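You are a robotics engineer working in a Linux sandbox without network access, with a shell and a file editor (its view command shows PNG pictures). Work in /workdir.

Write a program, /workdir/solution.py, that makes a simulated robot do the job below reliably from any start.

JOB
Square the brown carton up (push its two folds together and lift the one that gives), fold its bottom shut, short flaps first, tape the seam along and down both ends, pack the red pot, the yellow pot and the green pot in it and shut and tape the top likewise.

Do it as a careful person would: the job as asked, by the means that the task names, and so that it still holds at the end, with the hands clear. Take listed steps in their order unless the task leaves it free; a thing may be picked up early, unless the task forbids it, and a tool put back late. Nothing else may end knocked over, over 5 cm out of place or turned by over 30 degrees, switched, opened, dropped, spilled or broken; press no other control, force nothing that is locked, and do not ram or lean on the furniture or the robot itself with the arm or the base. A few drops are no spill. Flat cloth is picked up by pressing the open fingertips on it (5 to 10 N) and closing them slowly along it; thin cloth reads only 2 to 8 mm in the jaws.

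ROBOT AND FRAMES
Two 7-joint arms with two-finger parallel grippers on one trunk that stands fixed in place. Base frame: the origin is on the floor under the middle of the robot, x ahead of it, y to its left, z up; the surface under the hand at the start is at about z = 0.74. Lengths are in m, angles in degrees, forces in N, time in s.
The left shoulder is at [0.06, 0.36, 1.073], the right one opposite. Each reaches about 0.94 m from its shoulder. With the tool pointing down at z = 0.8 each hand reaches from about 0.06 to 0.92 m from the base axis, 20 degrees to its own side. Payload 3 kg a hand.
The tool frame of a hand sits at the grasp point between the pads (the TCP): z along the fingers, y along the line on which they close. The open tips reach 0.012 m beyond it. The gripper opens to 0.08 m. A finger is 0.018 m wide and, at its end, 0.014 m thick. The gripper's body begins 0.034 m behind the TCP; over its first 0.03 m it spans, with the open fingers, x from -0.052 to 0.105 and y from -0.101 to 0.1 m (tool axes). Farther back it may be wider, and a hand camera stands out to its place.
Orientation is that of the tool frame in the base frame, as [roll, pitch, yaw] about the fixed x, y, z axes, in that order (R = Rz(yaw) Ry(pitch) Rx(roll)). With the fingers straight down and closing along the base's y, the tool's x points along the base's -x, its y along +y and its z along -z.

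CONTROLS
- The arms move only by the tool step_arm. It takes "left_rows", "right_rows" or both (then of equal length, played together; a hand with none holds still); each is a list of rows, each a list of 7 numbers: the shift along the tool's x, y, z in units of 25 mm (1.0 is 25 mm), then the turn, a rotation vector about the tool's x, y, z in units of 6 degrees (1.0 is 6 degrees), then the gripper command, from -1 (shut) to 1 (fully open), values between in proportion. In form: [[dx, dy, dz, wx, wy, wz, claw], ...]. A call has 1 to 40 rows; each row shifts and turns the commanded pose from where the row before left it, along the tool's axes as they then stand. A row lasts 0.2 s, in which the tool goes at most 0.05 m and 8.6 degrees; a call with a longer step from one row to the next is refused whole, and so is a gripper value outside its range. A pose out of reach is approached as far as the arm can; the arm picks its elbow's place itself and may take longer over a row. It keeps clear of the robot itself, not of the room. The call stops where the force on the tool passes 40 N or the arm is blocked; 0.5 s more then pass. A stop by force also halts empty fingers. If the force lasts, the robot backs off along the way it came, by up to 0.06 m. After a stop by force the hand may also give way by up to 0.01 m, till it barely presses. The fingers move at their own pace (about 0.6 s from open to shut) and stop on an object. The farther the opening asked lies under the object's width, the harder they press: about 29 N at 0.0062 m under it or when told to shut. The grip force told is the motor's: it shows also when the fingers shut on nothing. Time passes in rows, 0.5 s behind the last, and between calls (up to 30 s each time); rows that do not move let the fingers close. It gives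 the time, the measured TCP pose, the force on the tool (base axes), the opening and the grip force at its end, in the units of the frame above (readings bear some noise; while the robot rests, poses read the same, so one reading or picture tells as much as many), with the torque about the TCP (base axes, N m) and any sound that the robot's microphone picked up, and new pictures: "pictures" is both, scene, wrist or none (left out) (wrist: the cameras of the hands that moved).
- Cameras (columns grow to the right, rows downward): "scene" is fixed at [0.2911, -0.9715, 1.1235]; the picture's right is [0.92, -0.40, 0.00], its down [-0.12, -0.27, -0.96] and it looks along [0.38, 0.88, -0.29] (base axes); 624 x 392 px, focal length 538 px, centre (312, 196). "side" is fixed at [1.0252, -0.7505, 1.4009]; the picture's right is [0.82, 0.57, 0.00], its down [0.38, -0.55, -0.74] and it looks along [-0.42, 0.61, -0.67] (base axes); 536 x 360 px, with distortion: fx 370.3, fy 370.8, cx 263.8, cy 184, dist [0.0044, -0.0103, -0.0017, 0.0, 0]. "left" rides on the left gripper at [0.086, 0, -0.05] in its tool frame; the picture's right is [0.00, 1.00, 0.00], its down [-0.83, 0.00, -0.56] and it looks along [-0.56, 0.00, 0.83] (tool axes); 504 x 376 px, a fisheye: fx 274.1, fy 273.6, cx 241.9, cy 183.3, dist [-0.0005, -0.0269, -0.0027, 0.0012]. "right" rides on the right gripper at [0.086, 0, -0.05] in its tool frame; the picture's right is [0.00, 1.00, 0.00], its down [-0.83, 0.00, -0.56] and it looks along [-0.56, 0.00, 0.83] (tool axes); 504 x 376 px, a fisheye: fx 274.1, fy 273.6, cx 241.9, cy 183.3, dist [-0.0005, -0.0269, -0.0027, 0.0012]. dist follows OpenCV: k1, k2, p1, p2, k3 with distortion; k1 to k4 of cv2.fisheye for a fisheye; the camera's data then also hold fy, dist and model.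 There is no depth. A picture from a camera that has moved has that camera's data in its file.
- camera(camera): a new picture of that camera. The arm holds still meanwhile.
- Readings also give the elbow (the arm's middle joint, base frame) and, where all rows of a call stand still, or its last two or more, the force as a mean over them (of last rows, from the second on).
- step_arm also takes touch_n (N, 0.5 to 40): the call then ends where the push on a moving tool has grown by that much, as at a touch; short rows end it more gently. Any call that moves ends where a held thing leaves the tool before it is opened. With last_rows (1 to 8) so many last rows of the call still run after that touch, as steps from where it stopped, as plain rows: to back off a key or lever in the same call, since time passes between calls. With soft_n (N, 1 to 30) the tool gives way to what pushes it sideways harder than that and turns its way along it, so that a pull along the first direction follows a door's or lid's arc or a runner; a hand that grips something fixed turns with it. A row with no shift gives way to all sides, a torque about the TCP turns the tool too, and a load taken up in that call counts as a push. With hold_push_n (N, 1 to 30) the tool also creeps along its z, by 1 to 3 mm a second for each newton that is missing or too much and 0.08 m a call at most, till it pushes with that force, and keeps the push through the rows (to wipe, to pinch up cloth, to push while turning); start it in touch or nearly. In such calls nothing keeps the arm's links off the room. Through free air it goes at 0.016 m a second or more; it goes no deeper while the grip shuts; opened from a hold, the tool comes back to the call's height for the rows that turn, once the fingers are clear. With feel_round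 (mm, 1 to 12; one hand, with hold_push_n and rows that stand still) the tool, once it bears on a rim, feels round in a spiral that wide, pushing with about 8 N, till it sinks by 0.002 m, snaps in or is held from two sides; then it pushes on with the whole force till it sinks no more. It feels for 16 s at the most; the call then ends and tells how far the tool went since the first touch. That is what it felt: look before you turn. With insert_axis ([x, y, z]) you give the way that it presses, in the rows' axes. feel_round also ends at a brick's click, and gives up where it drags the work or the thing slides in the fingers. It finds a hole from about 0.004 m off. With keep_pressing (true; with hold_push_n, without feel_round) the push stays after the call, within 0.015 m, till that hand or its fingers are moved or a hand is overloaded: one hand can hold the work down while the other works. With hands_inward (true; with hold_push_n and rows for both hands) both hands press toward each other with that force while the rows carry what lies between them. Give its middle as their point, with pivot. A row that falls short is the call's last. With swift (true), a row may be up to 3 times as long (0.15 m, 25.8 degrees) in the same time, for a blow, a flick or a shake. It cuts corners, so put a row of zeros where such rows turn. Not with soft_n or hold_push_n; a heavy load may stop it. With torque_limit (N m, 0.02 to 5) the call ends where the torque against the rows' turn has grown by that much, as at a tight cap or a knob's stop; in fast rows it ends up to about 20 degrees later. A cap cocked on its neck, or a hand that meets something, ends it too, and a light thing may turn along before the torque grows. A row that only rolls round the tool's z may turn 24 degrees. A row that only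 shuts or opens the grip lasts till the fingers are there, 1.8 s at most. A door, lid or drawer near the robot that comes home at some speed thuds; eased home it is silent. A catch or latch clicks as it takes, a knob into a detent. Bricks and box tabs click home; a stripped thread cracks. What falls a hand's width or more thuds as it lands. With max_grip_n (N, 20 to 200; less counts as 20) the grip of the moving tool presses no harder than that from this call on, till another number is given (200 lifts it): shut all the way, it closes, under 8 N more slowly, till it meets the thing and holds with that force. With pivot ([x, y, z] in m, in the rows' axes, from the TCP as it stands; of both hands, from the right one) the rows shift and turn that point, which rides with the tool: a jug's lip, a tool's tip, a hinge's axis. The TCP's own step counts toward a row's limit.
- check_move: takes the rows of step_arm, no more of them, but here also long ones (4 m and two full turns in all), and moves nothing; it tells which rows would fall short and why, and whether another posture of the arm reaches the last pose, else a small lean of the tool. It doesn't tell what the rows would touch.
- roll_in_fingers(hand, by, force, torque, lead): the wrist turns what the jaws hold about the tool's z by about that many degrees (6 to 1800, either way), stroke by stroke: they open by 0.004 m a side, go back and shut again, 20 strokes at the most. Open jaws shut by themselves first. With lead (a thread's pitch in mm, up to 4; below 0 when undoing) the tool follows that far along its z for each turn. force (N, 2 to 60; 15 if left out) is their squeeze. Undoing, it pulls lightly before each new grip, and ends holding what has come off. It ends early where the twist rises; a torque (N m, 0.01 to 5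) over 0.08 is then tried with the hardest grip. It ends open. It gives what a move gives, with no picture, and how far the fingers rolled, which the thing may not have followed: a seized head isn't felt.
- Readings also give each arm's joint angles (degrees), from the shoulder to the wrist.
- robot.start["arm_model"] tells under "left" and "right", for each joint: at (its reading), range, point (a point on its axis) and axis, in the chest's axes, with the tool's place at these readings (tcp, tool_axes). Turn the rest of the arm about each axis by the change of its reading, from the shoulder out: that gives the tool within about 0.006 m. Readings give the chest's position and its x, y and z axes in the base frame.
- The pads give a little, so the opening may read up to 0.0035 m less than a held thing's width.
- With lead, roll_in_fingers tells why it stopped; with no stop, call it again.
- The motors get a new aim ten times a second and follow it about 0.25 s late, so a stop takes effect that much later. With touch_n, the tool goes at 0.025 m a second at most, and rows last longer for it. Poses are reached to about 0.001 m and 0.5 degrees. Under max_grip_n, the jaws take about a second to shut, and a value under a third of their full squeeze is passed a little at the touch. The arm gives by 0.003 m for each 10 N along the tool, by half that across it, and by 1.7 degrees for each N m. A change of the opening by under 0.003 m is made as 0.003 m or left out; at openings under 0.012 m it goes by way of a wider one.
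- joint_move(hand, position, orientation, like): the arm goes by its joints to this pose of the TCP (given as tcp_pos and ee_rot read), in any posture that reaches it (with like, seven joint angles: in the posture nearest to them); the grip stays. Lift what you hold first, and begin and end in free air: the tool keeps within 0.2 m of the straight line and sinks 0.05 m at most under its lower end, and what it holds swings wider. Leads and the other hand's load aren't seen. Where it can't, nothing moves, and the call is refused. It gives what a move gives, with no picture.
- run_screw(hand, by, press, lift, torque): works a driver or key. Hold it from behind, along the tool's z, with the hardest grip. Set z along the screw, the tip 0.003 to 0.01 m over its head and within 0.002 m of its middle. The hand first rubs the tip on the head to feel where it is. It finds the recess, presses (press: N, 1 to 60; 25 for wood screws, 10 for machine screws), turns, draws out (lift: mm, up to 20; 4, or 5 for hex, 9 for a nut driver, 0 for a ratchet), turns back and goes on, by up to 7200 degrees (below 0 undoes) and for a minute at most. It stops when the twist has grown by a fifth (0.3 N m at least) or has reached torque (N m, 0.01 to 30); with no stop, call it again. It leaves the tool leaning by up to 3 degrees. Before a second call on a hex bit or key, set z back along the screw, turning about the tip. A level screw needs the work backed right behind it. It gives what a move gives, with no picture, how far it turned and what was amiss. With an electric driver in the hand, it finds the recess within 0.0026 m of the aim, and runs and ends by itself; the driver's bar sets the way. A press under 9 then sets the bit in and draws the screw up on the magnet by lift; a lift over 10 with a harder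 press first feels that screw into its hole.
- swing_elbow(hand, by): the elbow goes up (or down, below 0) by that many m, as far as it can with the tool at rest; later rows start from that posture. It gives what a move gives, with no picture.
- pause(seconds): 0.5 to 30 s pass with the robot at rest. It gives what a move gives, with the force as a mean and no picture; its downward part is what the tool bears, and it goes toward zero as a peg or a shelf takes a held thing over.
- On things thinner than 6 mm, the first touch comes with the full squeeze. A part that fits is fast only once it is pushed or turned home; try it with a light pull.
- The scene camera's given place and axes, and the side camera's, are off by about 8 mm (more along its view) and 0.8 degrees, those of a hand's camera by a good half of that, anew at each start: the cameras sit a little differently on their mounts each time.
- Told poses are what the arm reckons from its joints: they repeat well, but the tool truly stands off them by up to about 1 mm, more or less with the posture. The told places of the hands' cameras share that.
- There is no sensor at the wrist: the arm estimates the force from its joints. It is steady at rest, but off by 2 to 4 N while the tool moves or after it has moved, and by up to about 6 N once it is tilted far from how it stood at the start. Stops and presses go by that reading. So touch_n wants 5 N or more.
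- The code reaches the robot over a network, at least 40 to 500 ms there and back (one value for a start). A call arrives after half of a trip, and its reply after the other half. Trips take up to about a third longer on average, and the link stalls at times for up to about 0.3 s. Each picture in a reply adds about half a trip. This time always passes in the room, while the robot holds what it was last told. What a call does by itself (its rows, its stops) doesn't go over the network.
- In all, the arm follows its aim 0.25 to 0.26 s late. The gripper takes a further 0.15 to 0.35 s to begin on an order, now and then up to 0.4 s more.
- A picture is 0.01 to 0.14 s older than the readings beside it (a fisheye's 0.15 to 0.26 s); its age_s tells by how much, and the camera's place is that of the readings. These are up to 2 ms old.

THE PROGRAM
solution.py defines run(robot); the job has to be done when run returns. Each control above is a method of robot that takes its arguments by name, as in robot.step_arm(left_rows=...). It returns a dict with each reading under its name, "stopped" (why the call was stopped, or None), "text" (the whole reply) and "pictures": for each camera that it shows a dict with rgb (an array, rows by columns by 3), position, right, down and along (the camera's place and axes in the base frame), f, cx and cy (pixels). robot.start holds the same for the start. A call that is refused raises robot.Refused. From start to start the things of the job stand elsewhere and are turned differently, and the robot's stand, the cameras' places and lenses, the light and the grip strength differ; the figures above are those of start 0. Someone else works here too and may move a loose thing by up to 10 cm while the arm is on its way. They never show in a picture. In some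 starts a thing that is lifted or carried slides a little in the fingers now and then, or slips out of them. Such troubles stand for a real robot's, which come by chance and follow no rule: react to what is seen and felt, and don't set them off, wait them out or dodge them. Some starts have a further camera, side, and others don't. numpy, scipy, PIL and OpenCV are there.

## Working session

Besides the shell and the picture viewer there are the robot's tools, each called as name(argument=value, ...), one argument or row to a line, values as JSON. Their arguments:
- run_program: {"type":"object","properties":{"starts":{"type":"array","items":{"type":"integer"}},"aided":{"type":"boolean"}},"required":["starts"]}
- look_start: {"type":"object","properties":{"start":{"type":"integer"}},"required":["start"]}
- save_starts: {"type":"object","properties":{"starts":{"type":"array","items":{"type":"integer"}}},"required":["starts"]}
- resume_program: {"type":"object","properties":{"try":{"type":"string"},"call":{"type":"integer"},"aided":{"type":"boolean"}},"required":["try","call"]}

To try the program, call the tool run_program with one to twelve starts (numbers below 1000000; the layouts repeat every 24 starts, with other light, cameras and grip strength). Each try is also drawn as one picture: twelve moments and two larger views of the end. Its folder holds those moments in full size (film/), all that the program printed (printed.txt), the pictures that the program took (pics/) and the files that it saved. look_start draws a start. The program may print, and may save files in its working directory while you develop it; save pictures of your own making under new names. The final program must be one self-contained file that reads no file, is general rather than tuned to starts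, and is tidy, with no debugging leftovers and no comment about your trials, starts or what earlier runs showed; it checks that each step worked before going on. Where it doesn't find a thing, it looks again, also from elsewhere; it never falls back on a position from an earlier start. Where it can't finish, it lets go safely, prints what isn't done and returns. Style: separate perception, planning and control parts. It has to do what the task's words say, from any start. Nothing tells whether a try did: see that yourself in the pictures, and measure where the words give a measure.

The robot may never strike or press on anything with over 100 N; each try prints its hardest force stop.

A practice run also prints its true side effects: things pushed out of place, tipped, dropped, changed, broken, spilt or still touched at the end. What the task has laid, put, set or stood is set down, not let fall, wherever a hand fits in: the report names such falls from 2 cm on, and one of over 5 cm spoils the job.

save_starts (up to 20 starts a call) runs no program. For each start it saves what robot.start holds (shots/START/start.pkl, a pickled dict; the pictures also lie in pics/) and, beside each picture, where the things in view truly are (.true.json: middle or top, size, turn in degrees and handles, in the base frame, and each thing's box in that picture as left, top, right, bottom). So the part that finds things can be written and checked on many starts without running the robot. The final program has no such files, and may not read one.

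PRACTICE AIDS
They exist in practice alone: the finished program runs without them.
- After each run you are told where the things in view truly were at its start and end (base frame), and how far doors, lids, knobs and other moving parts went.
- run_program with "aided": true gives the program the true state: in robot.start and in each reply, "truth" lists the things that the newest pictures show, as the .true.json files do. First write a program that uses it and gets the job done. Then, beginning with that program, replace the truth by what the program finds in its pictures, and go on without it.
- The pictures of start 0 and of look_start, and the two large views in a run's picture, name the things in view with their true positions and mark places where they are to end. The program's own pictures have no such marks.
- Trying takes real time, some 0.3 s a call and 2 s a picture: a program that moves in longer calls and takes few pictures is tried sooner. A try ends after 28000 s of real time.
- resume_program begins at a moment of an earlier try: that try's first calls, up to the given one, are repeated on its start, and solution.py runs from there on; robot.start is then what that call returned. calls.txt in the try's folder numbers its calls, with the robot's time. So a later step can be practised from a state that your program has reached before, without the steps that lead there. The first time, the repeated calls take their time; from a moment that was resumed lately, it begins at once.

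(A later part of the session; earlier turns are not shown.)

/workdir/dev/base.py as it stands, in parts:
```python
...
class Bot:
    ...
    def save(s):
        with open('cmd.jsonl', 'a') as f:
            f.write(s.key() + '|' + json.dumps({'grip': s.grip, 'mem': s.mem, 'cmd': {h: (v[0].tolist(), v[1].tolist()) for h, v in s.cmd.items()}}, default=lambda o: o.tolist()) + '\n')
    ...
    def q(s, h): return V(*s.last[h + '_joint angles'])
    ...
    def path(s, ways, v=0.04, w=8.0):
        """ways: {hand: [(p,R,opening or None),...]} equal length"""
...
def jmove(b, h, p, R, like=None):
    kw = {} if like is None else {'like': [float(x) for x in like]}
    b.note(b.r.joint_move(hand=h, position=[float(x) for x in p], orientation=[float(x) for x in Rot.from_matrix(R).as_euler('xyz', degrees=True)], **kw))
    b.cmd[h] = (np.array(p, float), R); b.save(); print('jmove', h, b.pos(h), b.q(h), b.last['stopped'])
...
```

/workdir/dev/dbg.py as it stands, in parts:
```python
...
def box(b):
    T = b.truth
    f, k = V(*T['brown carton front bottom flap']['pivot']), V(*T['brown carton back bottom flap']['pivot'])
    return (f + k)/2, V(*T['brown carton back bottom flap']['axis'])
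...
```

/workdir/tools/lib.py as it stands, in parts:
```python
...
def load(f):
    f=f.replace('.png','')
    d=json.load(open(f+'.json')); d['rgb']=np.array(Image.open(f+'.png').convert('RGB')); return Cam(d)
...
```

```bash
mkdir -p /workdir/src; cd /workdir
cat > src/1_common.py <<'E'
"""Squares up a flat carton, tapes its bottom, packs three pots and tapes its top.

Parts: geometry and sizes, perception (hand cameras), planning (arms, room, places,
tool paths), control (the robot's calls) and the job that ties them together.
Lengths are in m, angles in degrees, and all places are in the base frame.
"""
import itertools
import math
from dataclasses import dataclass, field, replace

import cv2
import numpy as np
from scipy.spatial.transform import Rotation

# ======================================================================================
# Geometry and sizes
# ======================================================================================

X, Y, Z = np.eye(3)
HANDS = ("left", "right")
POTS = ("red", "yellow", "green")

TABLE = 0.74                                   # height of the table top
LENGTH, WIDTH, HEIGHT = 0.22, 0.15, 0.102      # inside of the carton
CARD = 0.003                                   # thickness of its board
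FLAP = 0.076                                   # from the rim to a flap's free edge
POT_RADIUS, POT_HEIGHT = 0.0275, 0.04
GUN_MIDDLE = TABLE + 0.029                     # height of the lying gun's middle plane
ROLL, ROLLER = (0.128, 0.025), (0.234, -0.034)  # ahead and left of the handle's middle
GUN_GRIP = 0.052                               # the grip, ahead of the handle's middle


class Failure(Exception):
    """A step did not work."""


def vec(*values):
    return np.array(values, float)


def unit(v):
    return np.asarray(v, float) / np.linalg.norm(v)


def sind(angle):
    return math.sin(math.radians(angle))


def cosd(angle):
    return math.cos(math.radians(angle))


def wrap(angle, period=360.0):
    return (angle + period / 2) % period - period / 2


def heading(yaw):
    """The level unit vector with that yaw."""
    return vec(cosd(yaw), sind(yaw), 0)


def yaw_of(v):
    return math.degrees(math.atan2(v[1], v[0]))


def at_height(point, z):
    return vec(point[0], point[1], z)


def apart(p, q):
    """The distance of two points as seen from above."""
    return math.hypot(p[0] - q[0], p[1] - q[1])


def turn(axis, angle):
    return Rotation.from_rotvec(unit(axis) * angle, degrees=True).as_matrix()


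def rotvec(matrix):
    return Rotation.from_matrix(matrix).as_rotvec()


def frame(z, x):
    """Axes (as columns) with that z and an x as near as can be to the given one."""
    z = unit(z)
    x = unit(x - z * np.dot(x, z))
    return np.column_stack([x, np.cross(z, x), z])


def leaning(toward, lean):
    """Tool axes with the camera on the side `toward` and the wrist leaning to that side."""
    return frame(-Z * cosd(lean) - toward * sind(lean), toward)


@dataclass
class Thing:
    """Something that lies or stands on the table."""
    x: float
    y: float
    yaw: float = 0.0

    @property
    def ahead(self):
        return heading(self.yaw)

    @property
    def left(self):
        return heading(self.yaw + 90)

    def point(self, ahead=0.0, left=0.0, z=TABLE):
        return vec(self.x, self.y, z) + ahead * self.ahead + left * self.left


@dataclass
class Tube(Thing):
    """The carton on its side: the middle of the wall beneath, with the right fold ahead."""
    skew: float = 2.0                          # 0 is flat and 90 square


@dataclass
class Box(Thing):
    """The carton standing, with its seam ahead. Flap angles count inward from upright."""
    skew: float = 90.0
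    closed_below: bool = False
    long_flaps: tuple = (0.0, 0.0)             # right, left
    short_flaps: tuple = (0.0, 0.0)            # far, near

    @property
    def rim(self):
        return TABLE + HEIGHT + (0.001 if self.closed_below else FLAP - 0.001)


@dataclass
class Room:
    """The table's near edge, the walls at its sides and the leaflet that stands on it."""
    edge: float
    left: float
    right: float
    leaflet: Thing = None


@dataclass
class Scene:
    """What is known of the room and of the loose things in it."""
    room: Room
    carton: Thing = None
    gun: Thing = None
    pots: dict = field(default_factory=dict)


class Solid:
    """A convex prism: a ring of corners, swept along a vector."""

    def __init__(self, ring, sweep):
        self.corners = np.vstack([ring, ring + sweep])

    @classmethod
    def block(cls, corner, a, b, c):
        return cls(corner + np.array([0 * a, a, a + b, b]), c)

    @classmethod
    def cylinder(cls, foot, radius, height, axes=np.eye(3), sides=24):
        angles = np.arange(sides) * 2 * np.pi / sides
        ring = np.outer(np.cos(angles), axes[:, 0]) + np.outer(np.sin(angles), axes[:, 1])
        return cls(foot + radius * (1 + 3.3 / sides ** 2) * ring, height * axes[:, 2])

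    def faces(self):
        """Outward normals and offsets: the sides, then the two ends."""
        k = len(self.corners) // 2
        ring = self.corners[:k]
        sides = np.roll(ring, -1, axis=0) - ring
        end = np.cross(sides[0], sides[1])
        normals = np.vstack([np.cross(sides, self.corners[k] - ring[0]), end, end])
        points = np.vstack([ring, ring[0], self.corners[k]])
        outward = np.sign(np.sum(normals * (points - self.corners.mean(axis=0)), axis=1))
        normals *= (outward / np.linalg.norm(normals, axis=1))[:, None]
        return normals, np.sum(normals * points, axis=1)

    def outline(self, eye):
        """The edges, as pairs of corner numbers, that bound the solid as seen from there."""
        normals, offsets = self.faces()
        seen = normals @ eye > offsets
        k = len(self.corners) // 2
        i = np.arange(k)
        j = (i + 1) % k
        return np.vstack([np.c_[i, j][seen[i] != seen[k]],
                          np.c_[i + k, j + k][seen[i] != seen[k + 1]],
                          np.c_[j, j + k][seen[i] != seen[j]]])

    def range(self, eye, rays):
        """How far each ray goes till it meets the solid (infinite where it misses)."""
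        normals, offsets = self.faces()
        rate = rays @ normals.T
        steps = (offsets - normals @ eye) / np.where(rate == 0, 1e-12, rate)
        enter = np.where(rate < 0, steps, 0).max(axis=-1)
        leave = np.where(rate >= 0, steps, np.inf).min(axis=-1)
        return np.where(enter < leave, enter, np.inf)


def carton_solids(middle, along, across, up, skew, upper, lower):
    """Walls and flaps; `upper` and `lower` hold four flap angles each, going round."""
    slant = WIDTH * (along * cosd(skew) + across * sind(skew))
    first = middle - (LENGTH * along + slant) / 2
    corners = [first, first + LENGTH * along, first + LENGTH * along + slant, first + slant]
    hand = np.dot(np.cross(along, across), up)
    solids = []
    for i, start in enumerate(corners):
        side = corners[(i + 1) % 4] - start
        way = unit(side)
        out = hand * np.cross(way, up)
        solids.append(Solid.block(start - HEIGHT / 2 * up, side, HEIGHT * up, CARD * out))
        hinge, reach = (HEIGHT / 2, FLAP - 0.001) if i % 2 == 0 else (HEIGHT / 2 - 0.004, FLAP - 0.002)
        for end, angle in ((up, upper[i]), (-up, lower[i])):
            solids.append(Solid.block(
                start + 0.002 * way + hinge * end, side - 0.004 * way,
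                reach * (end * cosd(angle) - out * sind(angle)),
                CARD * (out * cosd(angle) + end * sind(angle))))
    return solids


def tube_solids(tube):
    slant = WIDTH / 2 * (tube.ahead * cosd(tube.skew) + Z * sind(tube.skew))
    return carton_solids(tube.point(z=TABLE + CARD) + slant, tube.ahead, Z, tube.left,
                         tube.skew, [0] * 4, [0] * 4)


def box_solids(box):
    upper = [box.long_flaps[0], box.short_flaps[0], box.long_flaps[1], box.short_flaps[1]]
    solids = carton_solids(box.point(z=box.rim - HEIGHT / 2), box.ahead, box.left, Z,
                           box.skew, upper, [0] * 4)
    return [s for i, s in enumerate(solids) if i % 3 < 2 or not box.closed_below]


def pot_solids(pot, foot=TABLE):
    return [Solid.cylinder(pot.point(z=foot), POT_RADIUS - 0.0012, POT_HEIGHT - 0.01),
            Solid.cylinder(pot.point(z=foot + POT_HEIGHT - 0.01), POT_RADIUS, 0.01)]


def gun_solids(middle, axes):
    """Handle, roll and roller; the axes point ahead, to the roll's side and across."""
    def place(*offsets):
        return middle + axes @ vec(*offsets)
    return [Solid.block(place(-0.06, -0.012, -0.018), *(axes * (0.12, 0.024, 0.036)).T),
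            Solid.cylinder(place(*ROLL, -0.024), 0.0525, 0.048, axes),
            Solid.cylinder(place(*ROLLER, -0.0275), 0.012, 0.055, axes, sides=12)]


def lying_gun_solids(gun):
    return gun_solids(gun.point(z=GUN_MIDDLE), turn(Z, gun.yaw))


def leaflet_solids(leaflet):
    """The tent behind the middle of its front foot; ahead points away from the robot."""
    ring = np.array([leaflet.point(0, -0.21), leaflet.point(0.193, -0.21),
                     leaflet.point(0.0965, -0.21, TABLE + 0.265)])
    return [Solid(ring, 0.42 * leaflet.left)]
E
cat > src/2_perception.py <<'E'


# ======================================================================================
# Perception
# ======================================================================================

def colour_masks(rgb):
    """The picture in units of the table's colour, and a mask for each colour of the job."""
    smooth = cv2.GaussianBlur(rgb.astype(np.float32), (0, 0), 0.8) + 2
    blueness = np.log(smooth[..., 2] / smooth[..., 0])
    lit = smooth[..., 1] > 50
    table = np.median(smooth[lit & (blueness > np.percentile(blueness[lit], 95) - 0.08)], axis=0)
    light = np.log(smooth / table)
    red, blue, level = light[..., 0] - light[..., 1], light[..., 2] - light[..., 1], light[..., 1]
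    masks = {
        "table": (np.abs(red) < 0.06) & (np.abs(blue) < 0.09) & (red - blue < 0.11) & (level > -1.2),
        "card": (red > 0.26) & (red < 0.5) & (blue < -0.34) & (blue > -0.68) & (level > -1.5),
        "red": (red > 0.55) & (blue > -0.65) & (red > -1.8 * blue),
        "yellow": (red > 0.05) & (red < 0.47) & (blue < -0.7),
        "green": (red < -0.17) & (blue < -0.25),
        "orange": (red > 0.47) & (blue < -0.6) & (red < -1.3 * blue),
        "white": (red > 0.03) & (red < 0.18) & (blue > -0.22) & (red - blue > 0.08) & (level > 0.05),
    }
    return rgb.astype(np.float32) / table, masks


class View:
    """A fisheye picture. `mount` is its camera's shared, learnt error of place and aim."""

    def __init__(self, picture, mount):
        self.image, self.masks = colour_masks(picture["rgb"])
        self.mount = mount
        self.told_eye = np.array(picture["position"], float)
        told = np.array([picture["right"], picture["down"], picture["along"]], float)
        self.told_axes = Rotation.from_matrix(told).as_matrix()
        self.focal = vec(picture["f"], picture.get("fy", picture["f"]))
        self.centre = vec(picture["cx"], picture["cy"])
        self.lens = np.r_[np.asarray(picture["dist"], float)[::-1], 1.0]

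    @property
    def eye(self):
        return self.told_eye + self.mount[:3] @ self.told_axes

    @property
    def axes(self):
        return Rotation.from_rotvec(self.mount[3:]).as_matrix() @ self.told_axes

    def project(self, points):
        local = (points - self.eye) @ self.axes.T
        radius = np.hypot(local[..., 0], local[..., 1]) + 1e-12
        angle = np.minimum(np.arctan2(radius, local[..., 2]), 1.6)
        bent = angle * np.polyval(self.lens, angle ** 2)
        return local[..., :2] * (bent / radius)[..., None] * self.focal + self.centre

    def rays(self, pixels):
        flat = (np.asarray(pixels, float) - self.centre) / self.focal
        bent = np.hypot(flat[..., 0], flat[..., 1]) + 1e-12
        angle = bent = np.minimum(bent, 1.3)
        for _ in range(8):
            angle = bent / np.polyval(self.lens, angle ** 2)
        sideways = flat / (np.linalg.norm(flat, axis=-1, keepdims=True) + 1e-12) * np.sin(angle)[..., None]
        return np.concatenate([sideways, np.cos(angle)[..., None]], axis=-1) @ self.axes

    def on_level(self, pixels, z):
        rays = self.rays(pixels)
        return self.eye + rays * ((z - self.eye[2]) / np.minimum(rays[..., 2], -1e-3))[..., None]

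    def sample(self, image, pixels):
        """Values between the pixels; zero outside the picture."""
        grid = np.atleast_3d(np.moveaxis(pixels, -1, 0)).astype(np.float32)
        values = cv2.remap(image.astype(np.float32), grid[0], grid[1], cv2.INTER_LINEAR)
        return values.reshape(pixels.shape[:-1] + image.shape[2:])

    def shows(self, colour, points):
        """Whether the picture has that colour where these points are."""
        return self.sample(self.masks[colour], self.project(points)) > 0.5


def covered(solids, eye, rays):
    return np.min([solid.range(eye, rays) for solid in solids], axis=0) < np.inf


def outline_samples(view, solids):
    """Points on the solids' common outline: weights of their corners, pixels and normals."""
    corners = np.vstack([solid.corners for solid in solids])
    weights, middles, ways, first = [], [], [], 0
    for solid in solids:
        for i, j in solid.outline(view.eye) + first:
            count = int(np.clip(np.linalg.norm(np.diff(view.project(corners[[i, j]]), axis=0)) / 5, 1, 40))
            share = (np.arange(count) + 0.5) / count
            block = np.zeros((count, len(corners)))
            block[:, i], block[:, j] = 1 - share, share
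            weights.append(block)
            middles += [solid.corners.mean(axis=0)] * count
            ways += [unit(corners[j] - corners[i])] * count
        first += len(solid.corners)
    weights = np.vstack(weights)
    points = weights @ corners
    pixels = view.project(points)
    tangents = view.project(points + 1e-4 * np.array(ways)) - pixels
    normals = tangents[:, ::-1] * (1, -1) / (np.linalg.norm(tangents, axis=1, keepdims=True) + 1e-12)
    inward = view.project(points + 1e-3 * (np.array(middles) - points)) - pixels
    normals *= -np.sign(np.sum(normals * inward, axis=1))[:, None]
    inside = np.all((pixels > 3) & (pixels < np.array(view.image.shape[1::-1]) - 4), axis=1)
    keep = inside & ~covered(solids, view.eye, view.rays(pixels + 0.3 * normals))
    return weights[keep], pixels[keep], normals[keep]


def find_edges(view, pixels, normals, reach):
    """For each outline point, how far along its normal the table begins, if it does."""
    offsets = np.arange(-reach - 4, reach + 5)
    line = pixels[:, None] + offsets[:, None] * normals[:, None]
    colours = view.sample(view.image, line)
    table = view.sample(view.masks["table"], line)
    slope = np.zeros(table.shape)
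    slope[:, 1:-1] = np.linalg.norm(colours[:, 2:] - colours[:, :-2], axis=2)
    k = np.arange(4, len(offsets) - 4)
    fits = (table[:, k + 3] + table[:, k + 4] > 0.9) & (table[:, k - 1] + table[:, k - 2] < 0.8)
    peak = (slope[:, k] >= slope[:, k - 1]) & (slope[:, k] >= slope[:, k + 1]) & (slope[:, k] > 0.12)
    score = fits * peak * np.sqrt(slope[:, k]) / (1 + (offsets[k] / reach) ** 2)
    best, rows = k[score.argmax(axis=1)], np.arange(len(pixels))
    before, top, after = (slope[rows, best + step] for step in (-1, 0, 1))
    return offsets[best] + 0.5 * (after - before) / (2 * top - before - after + 1e-9), score.max(axis=1) > 0


def fit_outline(build, start, slack, views, reaches=(16, 8, 4, 3, 3), mounts=()):
    """Adjusts a model's values till its outline lies on the edges seen against the table.

    `build` makes the solids from the values and `slack` says how far each may be off.
    The cameras' `mounts` are adjusted along with them. Gives the values and the share
    of the outline's edges that agree.
    """
    count = len(start)
    prior = np.concatenate([start] + [np.zeros(6) for _ in mounts])
    slack = np.concatenate([slack] + [np.repeat([0.004, 0.008], 3) for _ in mounts])
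    values = np.concatenate([start, *mounts])

    def model(trial):
        for i, mount in enumerate(mounts):
            mount[:] = trial[count + 6 * i:count + 6 * i + 6]
        return build(trial[:count])

    def misses(trial, matches):
        corners = np.vstack([solid.corners for solid in model(trial)])
        return np.concatenate([np.sum((view.project(weights @ corners) - found) * normals, axis=1)
                               for view, weights, found, normals in matches])

    agreement = 0.0
    for reach in reaches:
        solids, matches = model(values), []
        for view in views:
            weights, pixels, normals = outline_samples(view, solids)
            if len(pixels):
                shift, seen = find_edges(view, pixels, normals, reach)
                matches.append((view, weights[seen], (pixels + shift[:, None] * normals)[seen], normals[seen]))
        if sum(len(match[1]) for match in matches) < 8:
            return values[:count], 0.0
        error = misses(values, matches)
        slopes = np.column_stack([(misses(values + 0.001 * step, matches) - error) / 0.001
                                  for step in np.diag(slack)])
        change = np.zeros(len(values))
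        for _ in range(8):
            trust = 1 / (1 + ((error + slopes @ change) / (0.2 * reach)) ** 2)
            change = -np.linalg.solve(slopes.T @ (slopes * trust[:, None]) + 4 * np.eye(len(values)),
                                      slopes.T @ (trust * error) + 4 * (values - prior) / slack)
        values = values + change * slack
        agreement = np.mean(np.abs(error + slopes @ change) < 1.5)
    model(values)
    return values[:count], agreement
E
cat > tools/plib.py <<'E'
import pickle, os, glob, json, sys, time
for f in sorted(glob.glob('/workdir/src/[1-5]_*.py')): exec(compile(open(f).read(), f, 'exec'))
from PIL import Image
np.set_printoptions(precision=4, suppress=True, linewidth=200)
def survey(n):
    d = pickle.load(open(f'/workdir/data/survey{n}.pkl', 'rb'))
    mounts = {h: np.zeros(6) for h in HANDS}
    return [View(p, mounts[h]) for h, p in d['views']], mounts, d
SURVEYS = [n for n in range(24) if os.path.exists(f'/workdir/data/survey{n}.pkl')]
def truths(T):
    o = {}
    if 'brown carton' in T: c = T['brown carton']; o['carton'] = Tube(*c['centre'][:2], c['yaw'])
    for k in POTS:
        if k + ' pot' in T: o[k] = Thing(*T[k + ' pot']['centre'][:2])
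    if 'red tape gun' in T: g = T['red tape gun']; o['gun'] = Thing(*g['handles'][0][:2], g['yaw'])
    if 'leaflet' in T:
        l = T['leaflet']; yaw = wrap(l['yaw'] + 90, 180); o['leaflet'] = Thing(*(vec(*l['centre']) - 0.0965 * heading(yaw))[:2], yaw)
    return o
def draw(view, solids, k=2, reach=3):
    im = np.clip(view.image * (150, 165, 170), 0, 255).astype(np.uint8); im = cv2.resize(im, None, fx=k, fy=k, interpolation=cv2.INTER_CUBIC)
    if solids:
        w, px, nr = outline_samples(view, solids)
        if len(px):
            sh, ok = find_edges(view, px, nr, reach)
            for p, o, s in zip(px, ok, sh): cv2.circle(im, tuple(((p + .5) * k * 4 - 2).round().astype(int)), 4, (0, 0, 255) if o and abs(s) < 1 else (255, 0, 255) if o else (0, 0, 0), -1, cv2.LINE_AA, 2)
    return im
def classes(view):
    im = np.zeros(view.image.shape, np.uint8)
    for k, c in dict(table=(60, 90, 160), card=(150, 110, 60), red=(255, 0, 0), yellow=(255, 255, 0), green=(0, 255, 0), orange=(255, 140, 0), white=(255, 255, 255)).items(): im[view.masks[k]] = c
    return im
def grid(ims, cols, f='/workdir/v/s.png', scale=1):
    ims = list(ims) + [0 * ims[0]] * (-len(ims) % cols)
    M = np.vstack([np.hstack(ims[i:i + cols]) for i in range(0, len(ims), cols)])
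    if scale != 1: M = cv2.resize(M, None, fx=scale, fy=scale, interpolation=cv2.INTER_AREA)
    Image.fromarray(M).save(f)
E
cat > /tmp/t1.py <<'E'
exec(open('/workdir/tools/plib.py').read())
ims=[]
for n,i in ((0,0),(0,3),(1,1),(2,2),(3,1),(8,1),(12,6),(14,4),(16,1),(17,5),(19,7),(11,0)):
    vs,m,d=survey(n); ims.append(classes(vs[i]))
grid(ims,4,scale=.7)
E
python3 /tmp/t1.py
```

```text
(no output)
```

View /workdir/v/s.png

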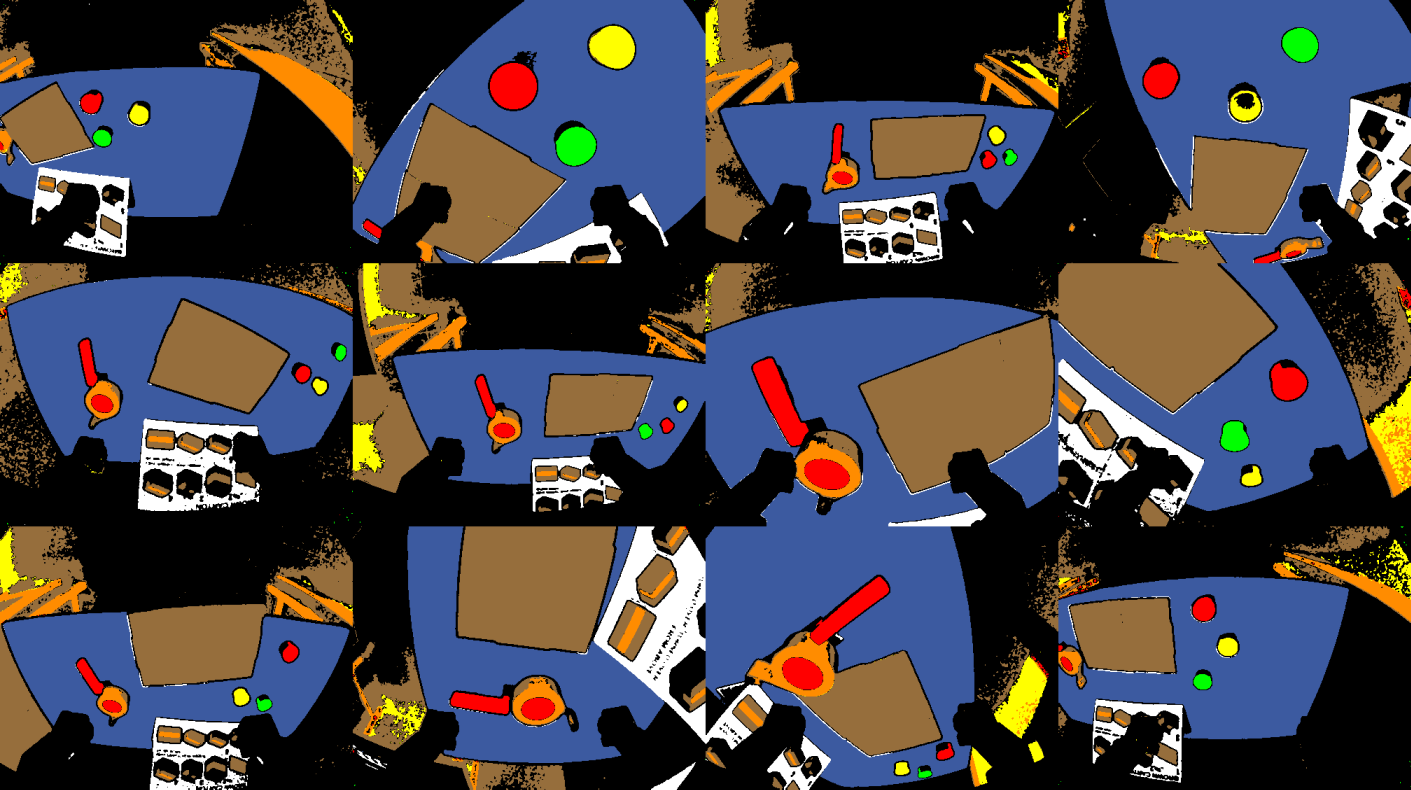

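```bash
cd /workdir; cat > /tmp/t2.py <<'E'
exec(open('/workdir/tools/plib.py').read())
def build(x):
    return tube_solids(Tube(*x[:3], 2.2)) + lying_gun_solids(Thing(*x[3:6])) + [s for i in range(3) for s in pot_solids(Thing(*x[6+2*i:8+2*i]))]
E=[]
for n in SURVEYS[:int(sys.argv[1])]:
    vs,m,d=survey(n); T=truths(d['truth'])
    if len(T)<6: continue
    x0=np.array([T['carton'].x,T['carton'].y,T['carton'].yaw,T['gun'].x,T['gun'].y,T['gun'].yaw]+[v for k in POTS for v in (T[k].x,T[k].y)])
    t=time.time()
    x,ag=fit_outline(build,x0,np.array([.02,.02,5]*2+[.02]*6),vs,mounts=list(m.values()))
    e=(x-x0)*([1000,1000,1]*2+[1000]*6); E.append(e)
    print(n,'%.2f %.1fs'%(ag,time.time()-t),e.round(1),(m['left']*1000).round(1),(m['right']*1000).round(1))
    if n==int(sys.argv[2]): grid([draw(vs[i],build(x))[:600] for i in (3,4,6,7)],2,scale=.8)
print(np.mean(E,0).round(2),np.std(E,0).round(2))
E
python3 /tmp/t2.py 8 0
```

```text
0 0.93 1.1s [ 0.9  0.4 -0.4  0.1  3.4 -0.1  0.3 -0.2  0.2 -0.3  0.2 -0.1] [ 0.7 -0.6  4.1  6.3 -1.2  8.2] [ 1.4 -2.   4.  -0.6 -6.5  5.7]
3 0.91 1.1s [ 0.5  0.1 -0.3  2.5  2.6 -0.4  0.3 -0.  -0.2 -0.4  0.5 -1.1] [-0.9  0.6 -2.4 -6.9  9.1  0.1] [-0.9  3.1 -9.2  4.7 -4.3 -4.6]
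4 0.93 1.0s [ 0.4  0.3 -0.   1.1  6.1 -0.7  0.6  0.3 -0.2 -0.1  0.2  1. ] [ 1.3 -3.9  1.5  1.7 -2.9 -0.7] [-2.8  1.2  0.2  7.3 -0.2 -3.6]
5 0.93 1.0s [ 0.2  1.  -0.   1.3  5.3 -0.2 -0.1  0.3  0.7  0.8  0.   0.9] [-0.7 -1.8 12.5 11.1  3.  -3.7] [-2.1 -1.6 -0.2  8.5 -2.1 -2.8]
[ 0.51  0.44 -0.2   1.26  4.34 -0.36  0.27  0.11  0.12  0.02  0.25  0.18] [0.24 0.32 0.18 0.88 1.42 0.24 0.25 0.23 0.38 0.47 0.18 0.83]
```

View /workdir/v/s.png

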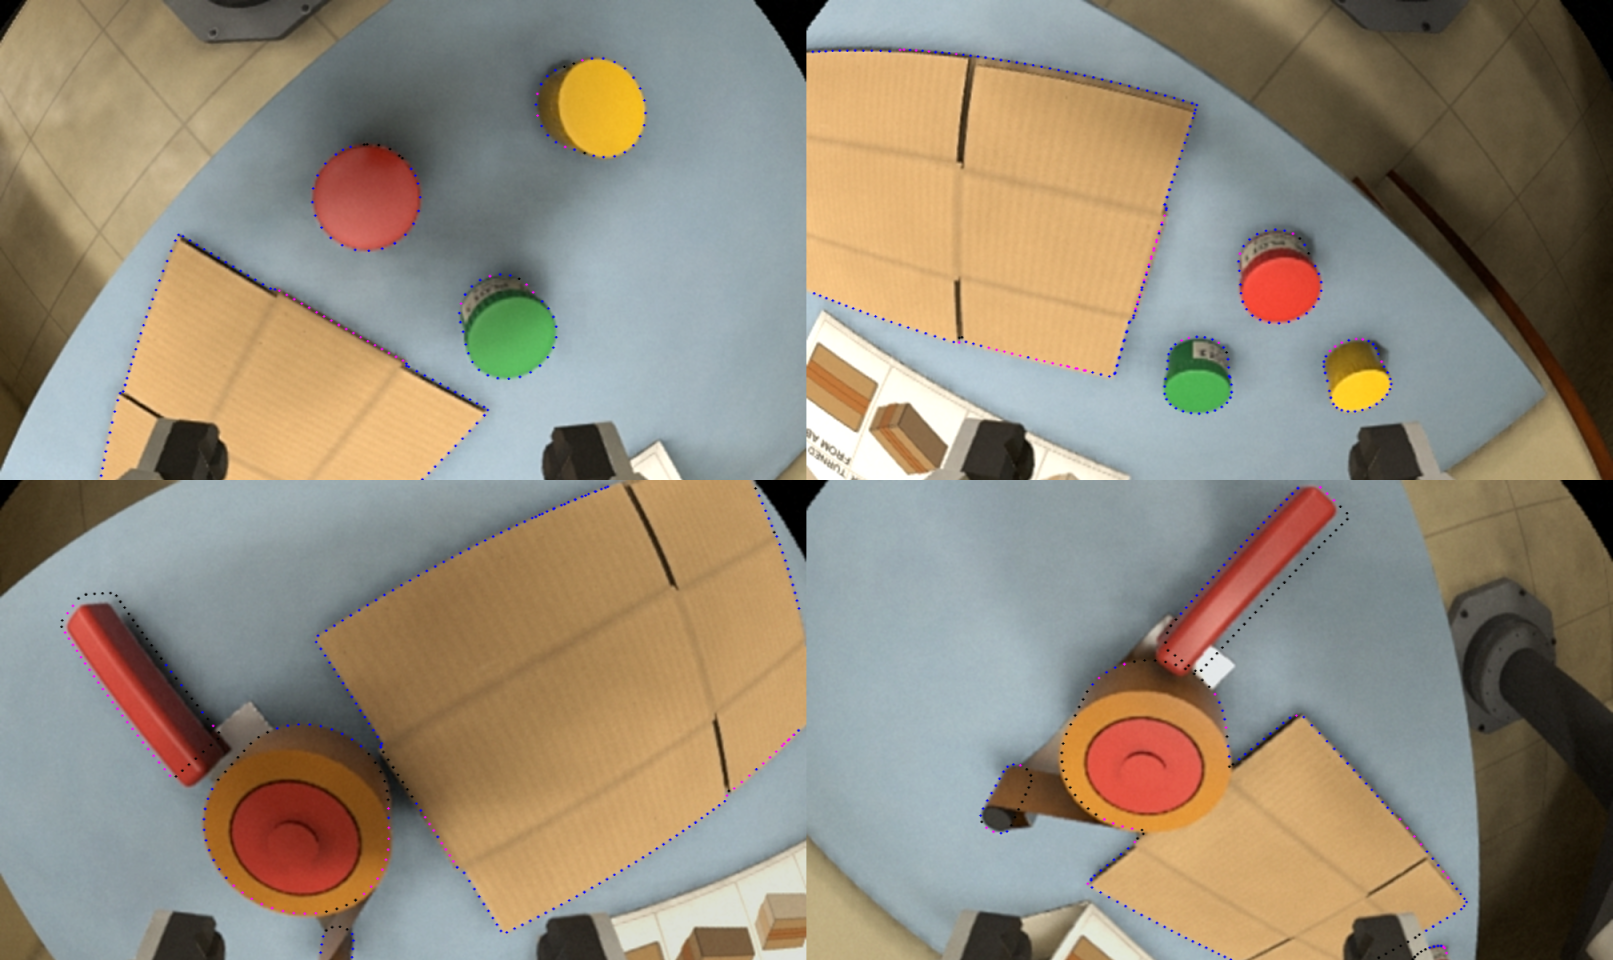

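```bash
cd /workdir; cat > /tmp/t3.py <<'E'
exec(open('/workdir/tools/plib.py').read())
def gun2(g,p):
    A=turn(Z,g.yaw); m=g.point(z=GUN_MIDDLE); P=lambda *o: m+A@vec(*o)
    w,h,b=p[2],p[4],0.004
    ring=[(-w+b,-h),(w-b,-h),(w,-h+b),(w,h-b),(w-b,h),(-w+b,h),(-w,h-b),(-w,-h+b)]
    return [Solid(np.array([P(p[0],a,c+p[3]) for a,c in ring]),(p[1]-p[0])*A[:,0]),Solid.cylinder(P(p[5],p[6],-p[8]),p[7],2*p[8],A),Solid.cylinder(P(p[9],p[10],-p[12]),p[11],2*p[12],A,12)]
def cart(t,q):
    slant = WIDTH/2*(t.ahead*cosd(q[0])+Z*sind(q[0])); middle=t.point(z=TABLE+CARD)+slant; along,across,up=t.ahead,Z,t.left
    slant=2*slant; first=middle-(LENGTH*along+slant)/2
    corners=[first,first+LENGTH*along,first+LENGTH*along+slant,first+slant]; hand=np.dot(np.cross(along,across),up); S=[]
    for i,start in enumerate(corners):
        side=corners[(i+1)%4]-start; way=unit(side); out=hand*np.cross(way,up)
        S.append(Solid.block(start-HEIGHT/2*up-q[1]*way,side+2*q[1]*way,HEIGHT*up,CARD*out))
        for end in (up,-up): S.append(Solid.block(start+q[2+i%2]*way+0.05*end,side-2*q[2+i%2]*way,(q[4+i%2]-0.05)*end,CARD*out))
    return S
p0=np.array([-.06,.06,.012,0,.018,.128,.029,.0525,.024,.234,-.03,.012,.0275]); q0=np.array([2.2,0,.002,.002,.126,.121])
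E=[]
for n in SURVEYS:
    vs,m,d=survey(n); T=truths(d['truth'])
    if len(T)<6: continue
    x0=np.r_[[T['carton'].x,T['carton'].y,T['carton'].yaw,T['gun'].x,T['gun'].y,T['gun'].yaw]+[v for k in POTS for v in (T[k].x,T[k].y)],p0,q0]
    build=lambda x: cart(Tube(*x[:3]),x[25:])+gun2(Thing(*x[3:6]),x[12:25])+[s for i in range(3) for s in pot_solids(Thing(*x[6+2*i:8+2*i]))]
    x,ag=fit_outline(build,x0,np.array([.0005,.0005,.5,.0002,.0002,3]+[.0005]*6+[.003]*13+[.5]+[.002]*5),vs,mounts=list(m.values()))
    E.append(np.r_[x[12:],x[5]-x0[5],ag])
    if n==0: grid([draw(vs[i],build(x))[:600] for i in (5,1,6,7)],2,scale=.8)
E=np.array(E); print(len(E)); print(np.median(E,0)); print(np.std(E,0))
E
python3 /tmp/t3.py
```

```text
12
[-0.0579  0.0602  0.0103 -0.0001  0.017   0.1292  0.0277  0.0528  0.0257  0.2339 -0.0307  0.012   0.027   2.3404  0.0009  0.0028  0.0026  0.1267  0.1229 -0.2635  0.9586]
[0.0006 0.0001 0.0004 0.0011 0.0005 0.0004 0.0006 0.0003 0.0004 0.0004 0.0006 0.0002 0.0004 0.1121 0.0006 0.0008 0.0004 0.0002 0.0002 0.2969 0.0102]
```

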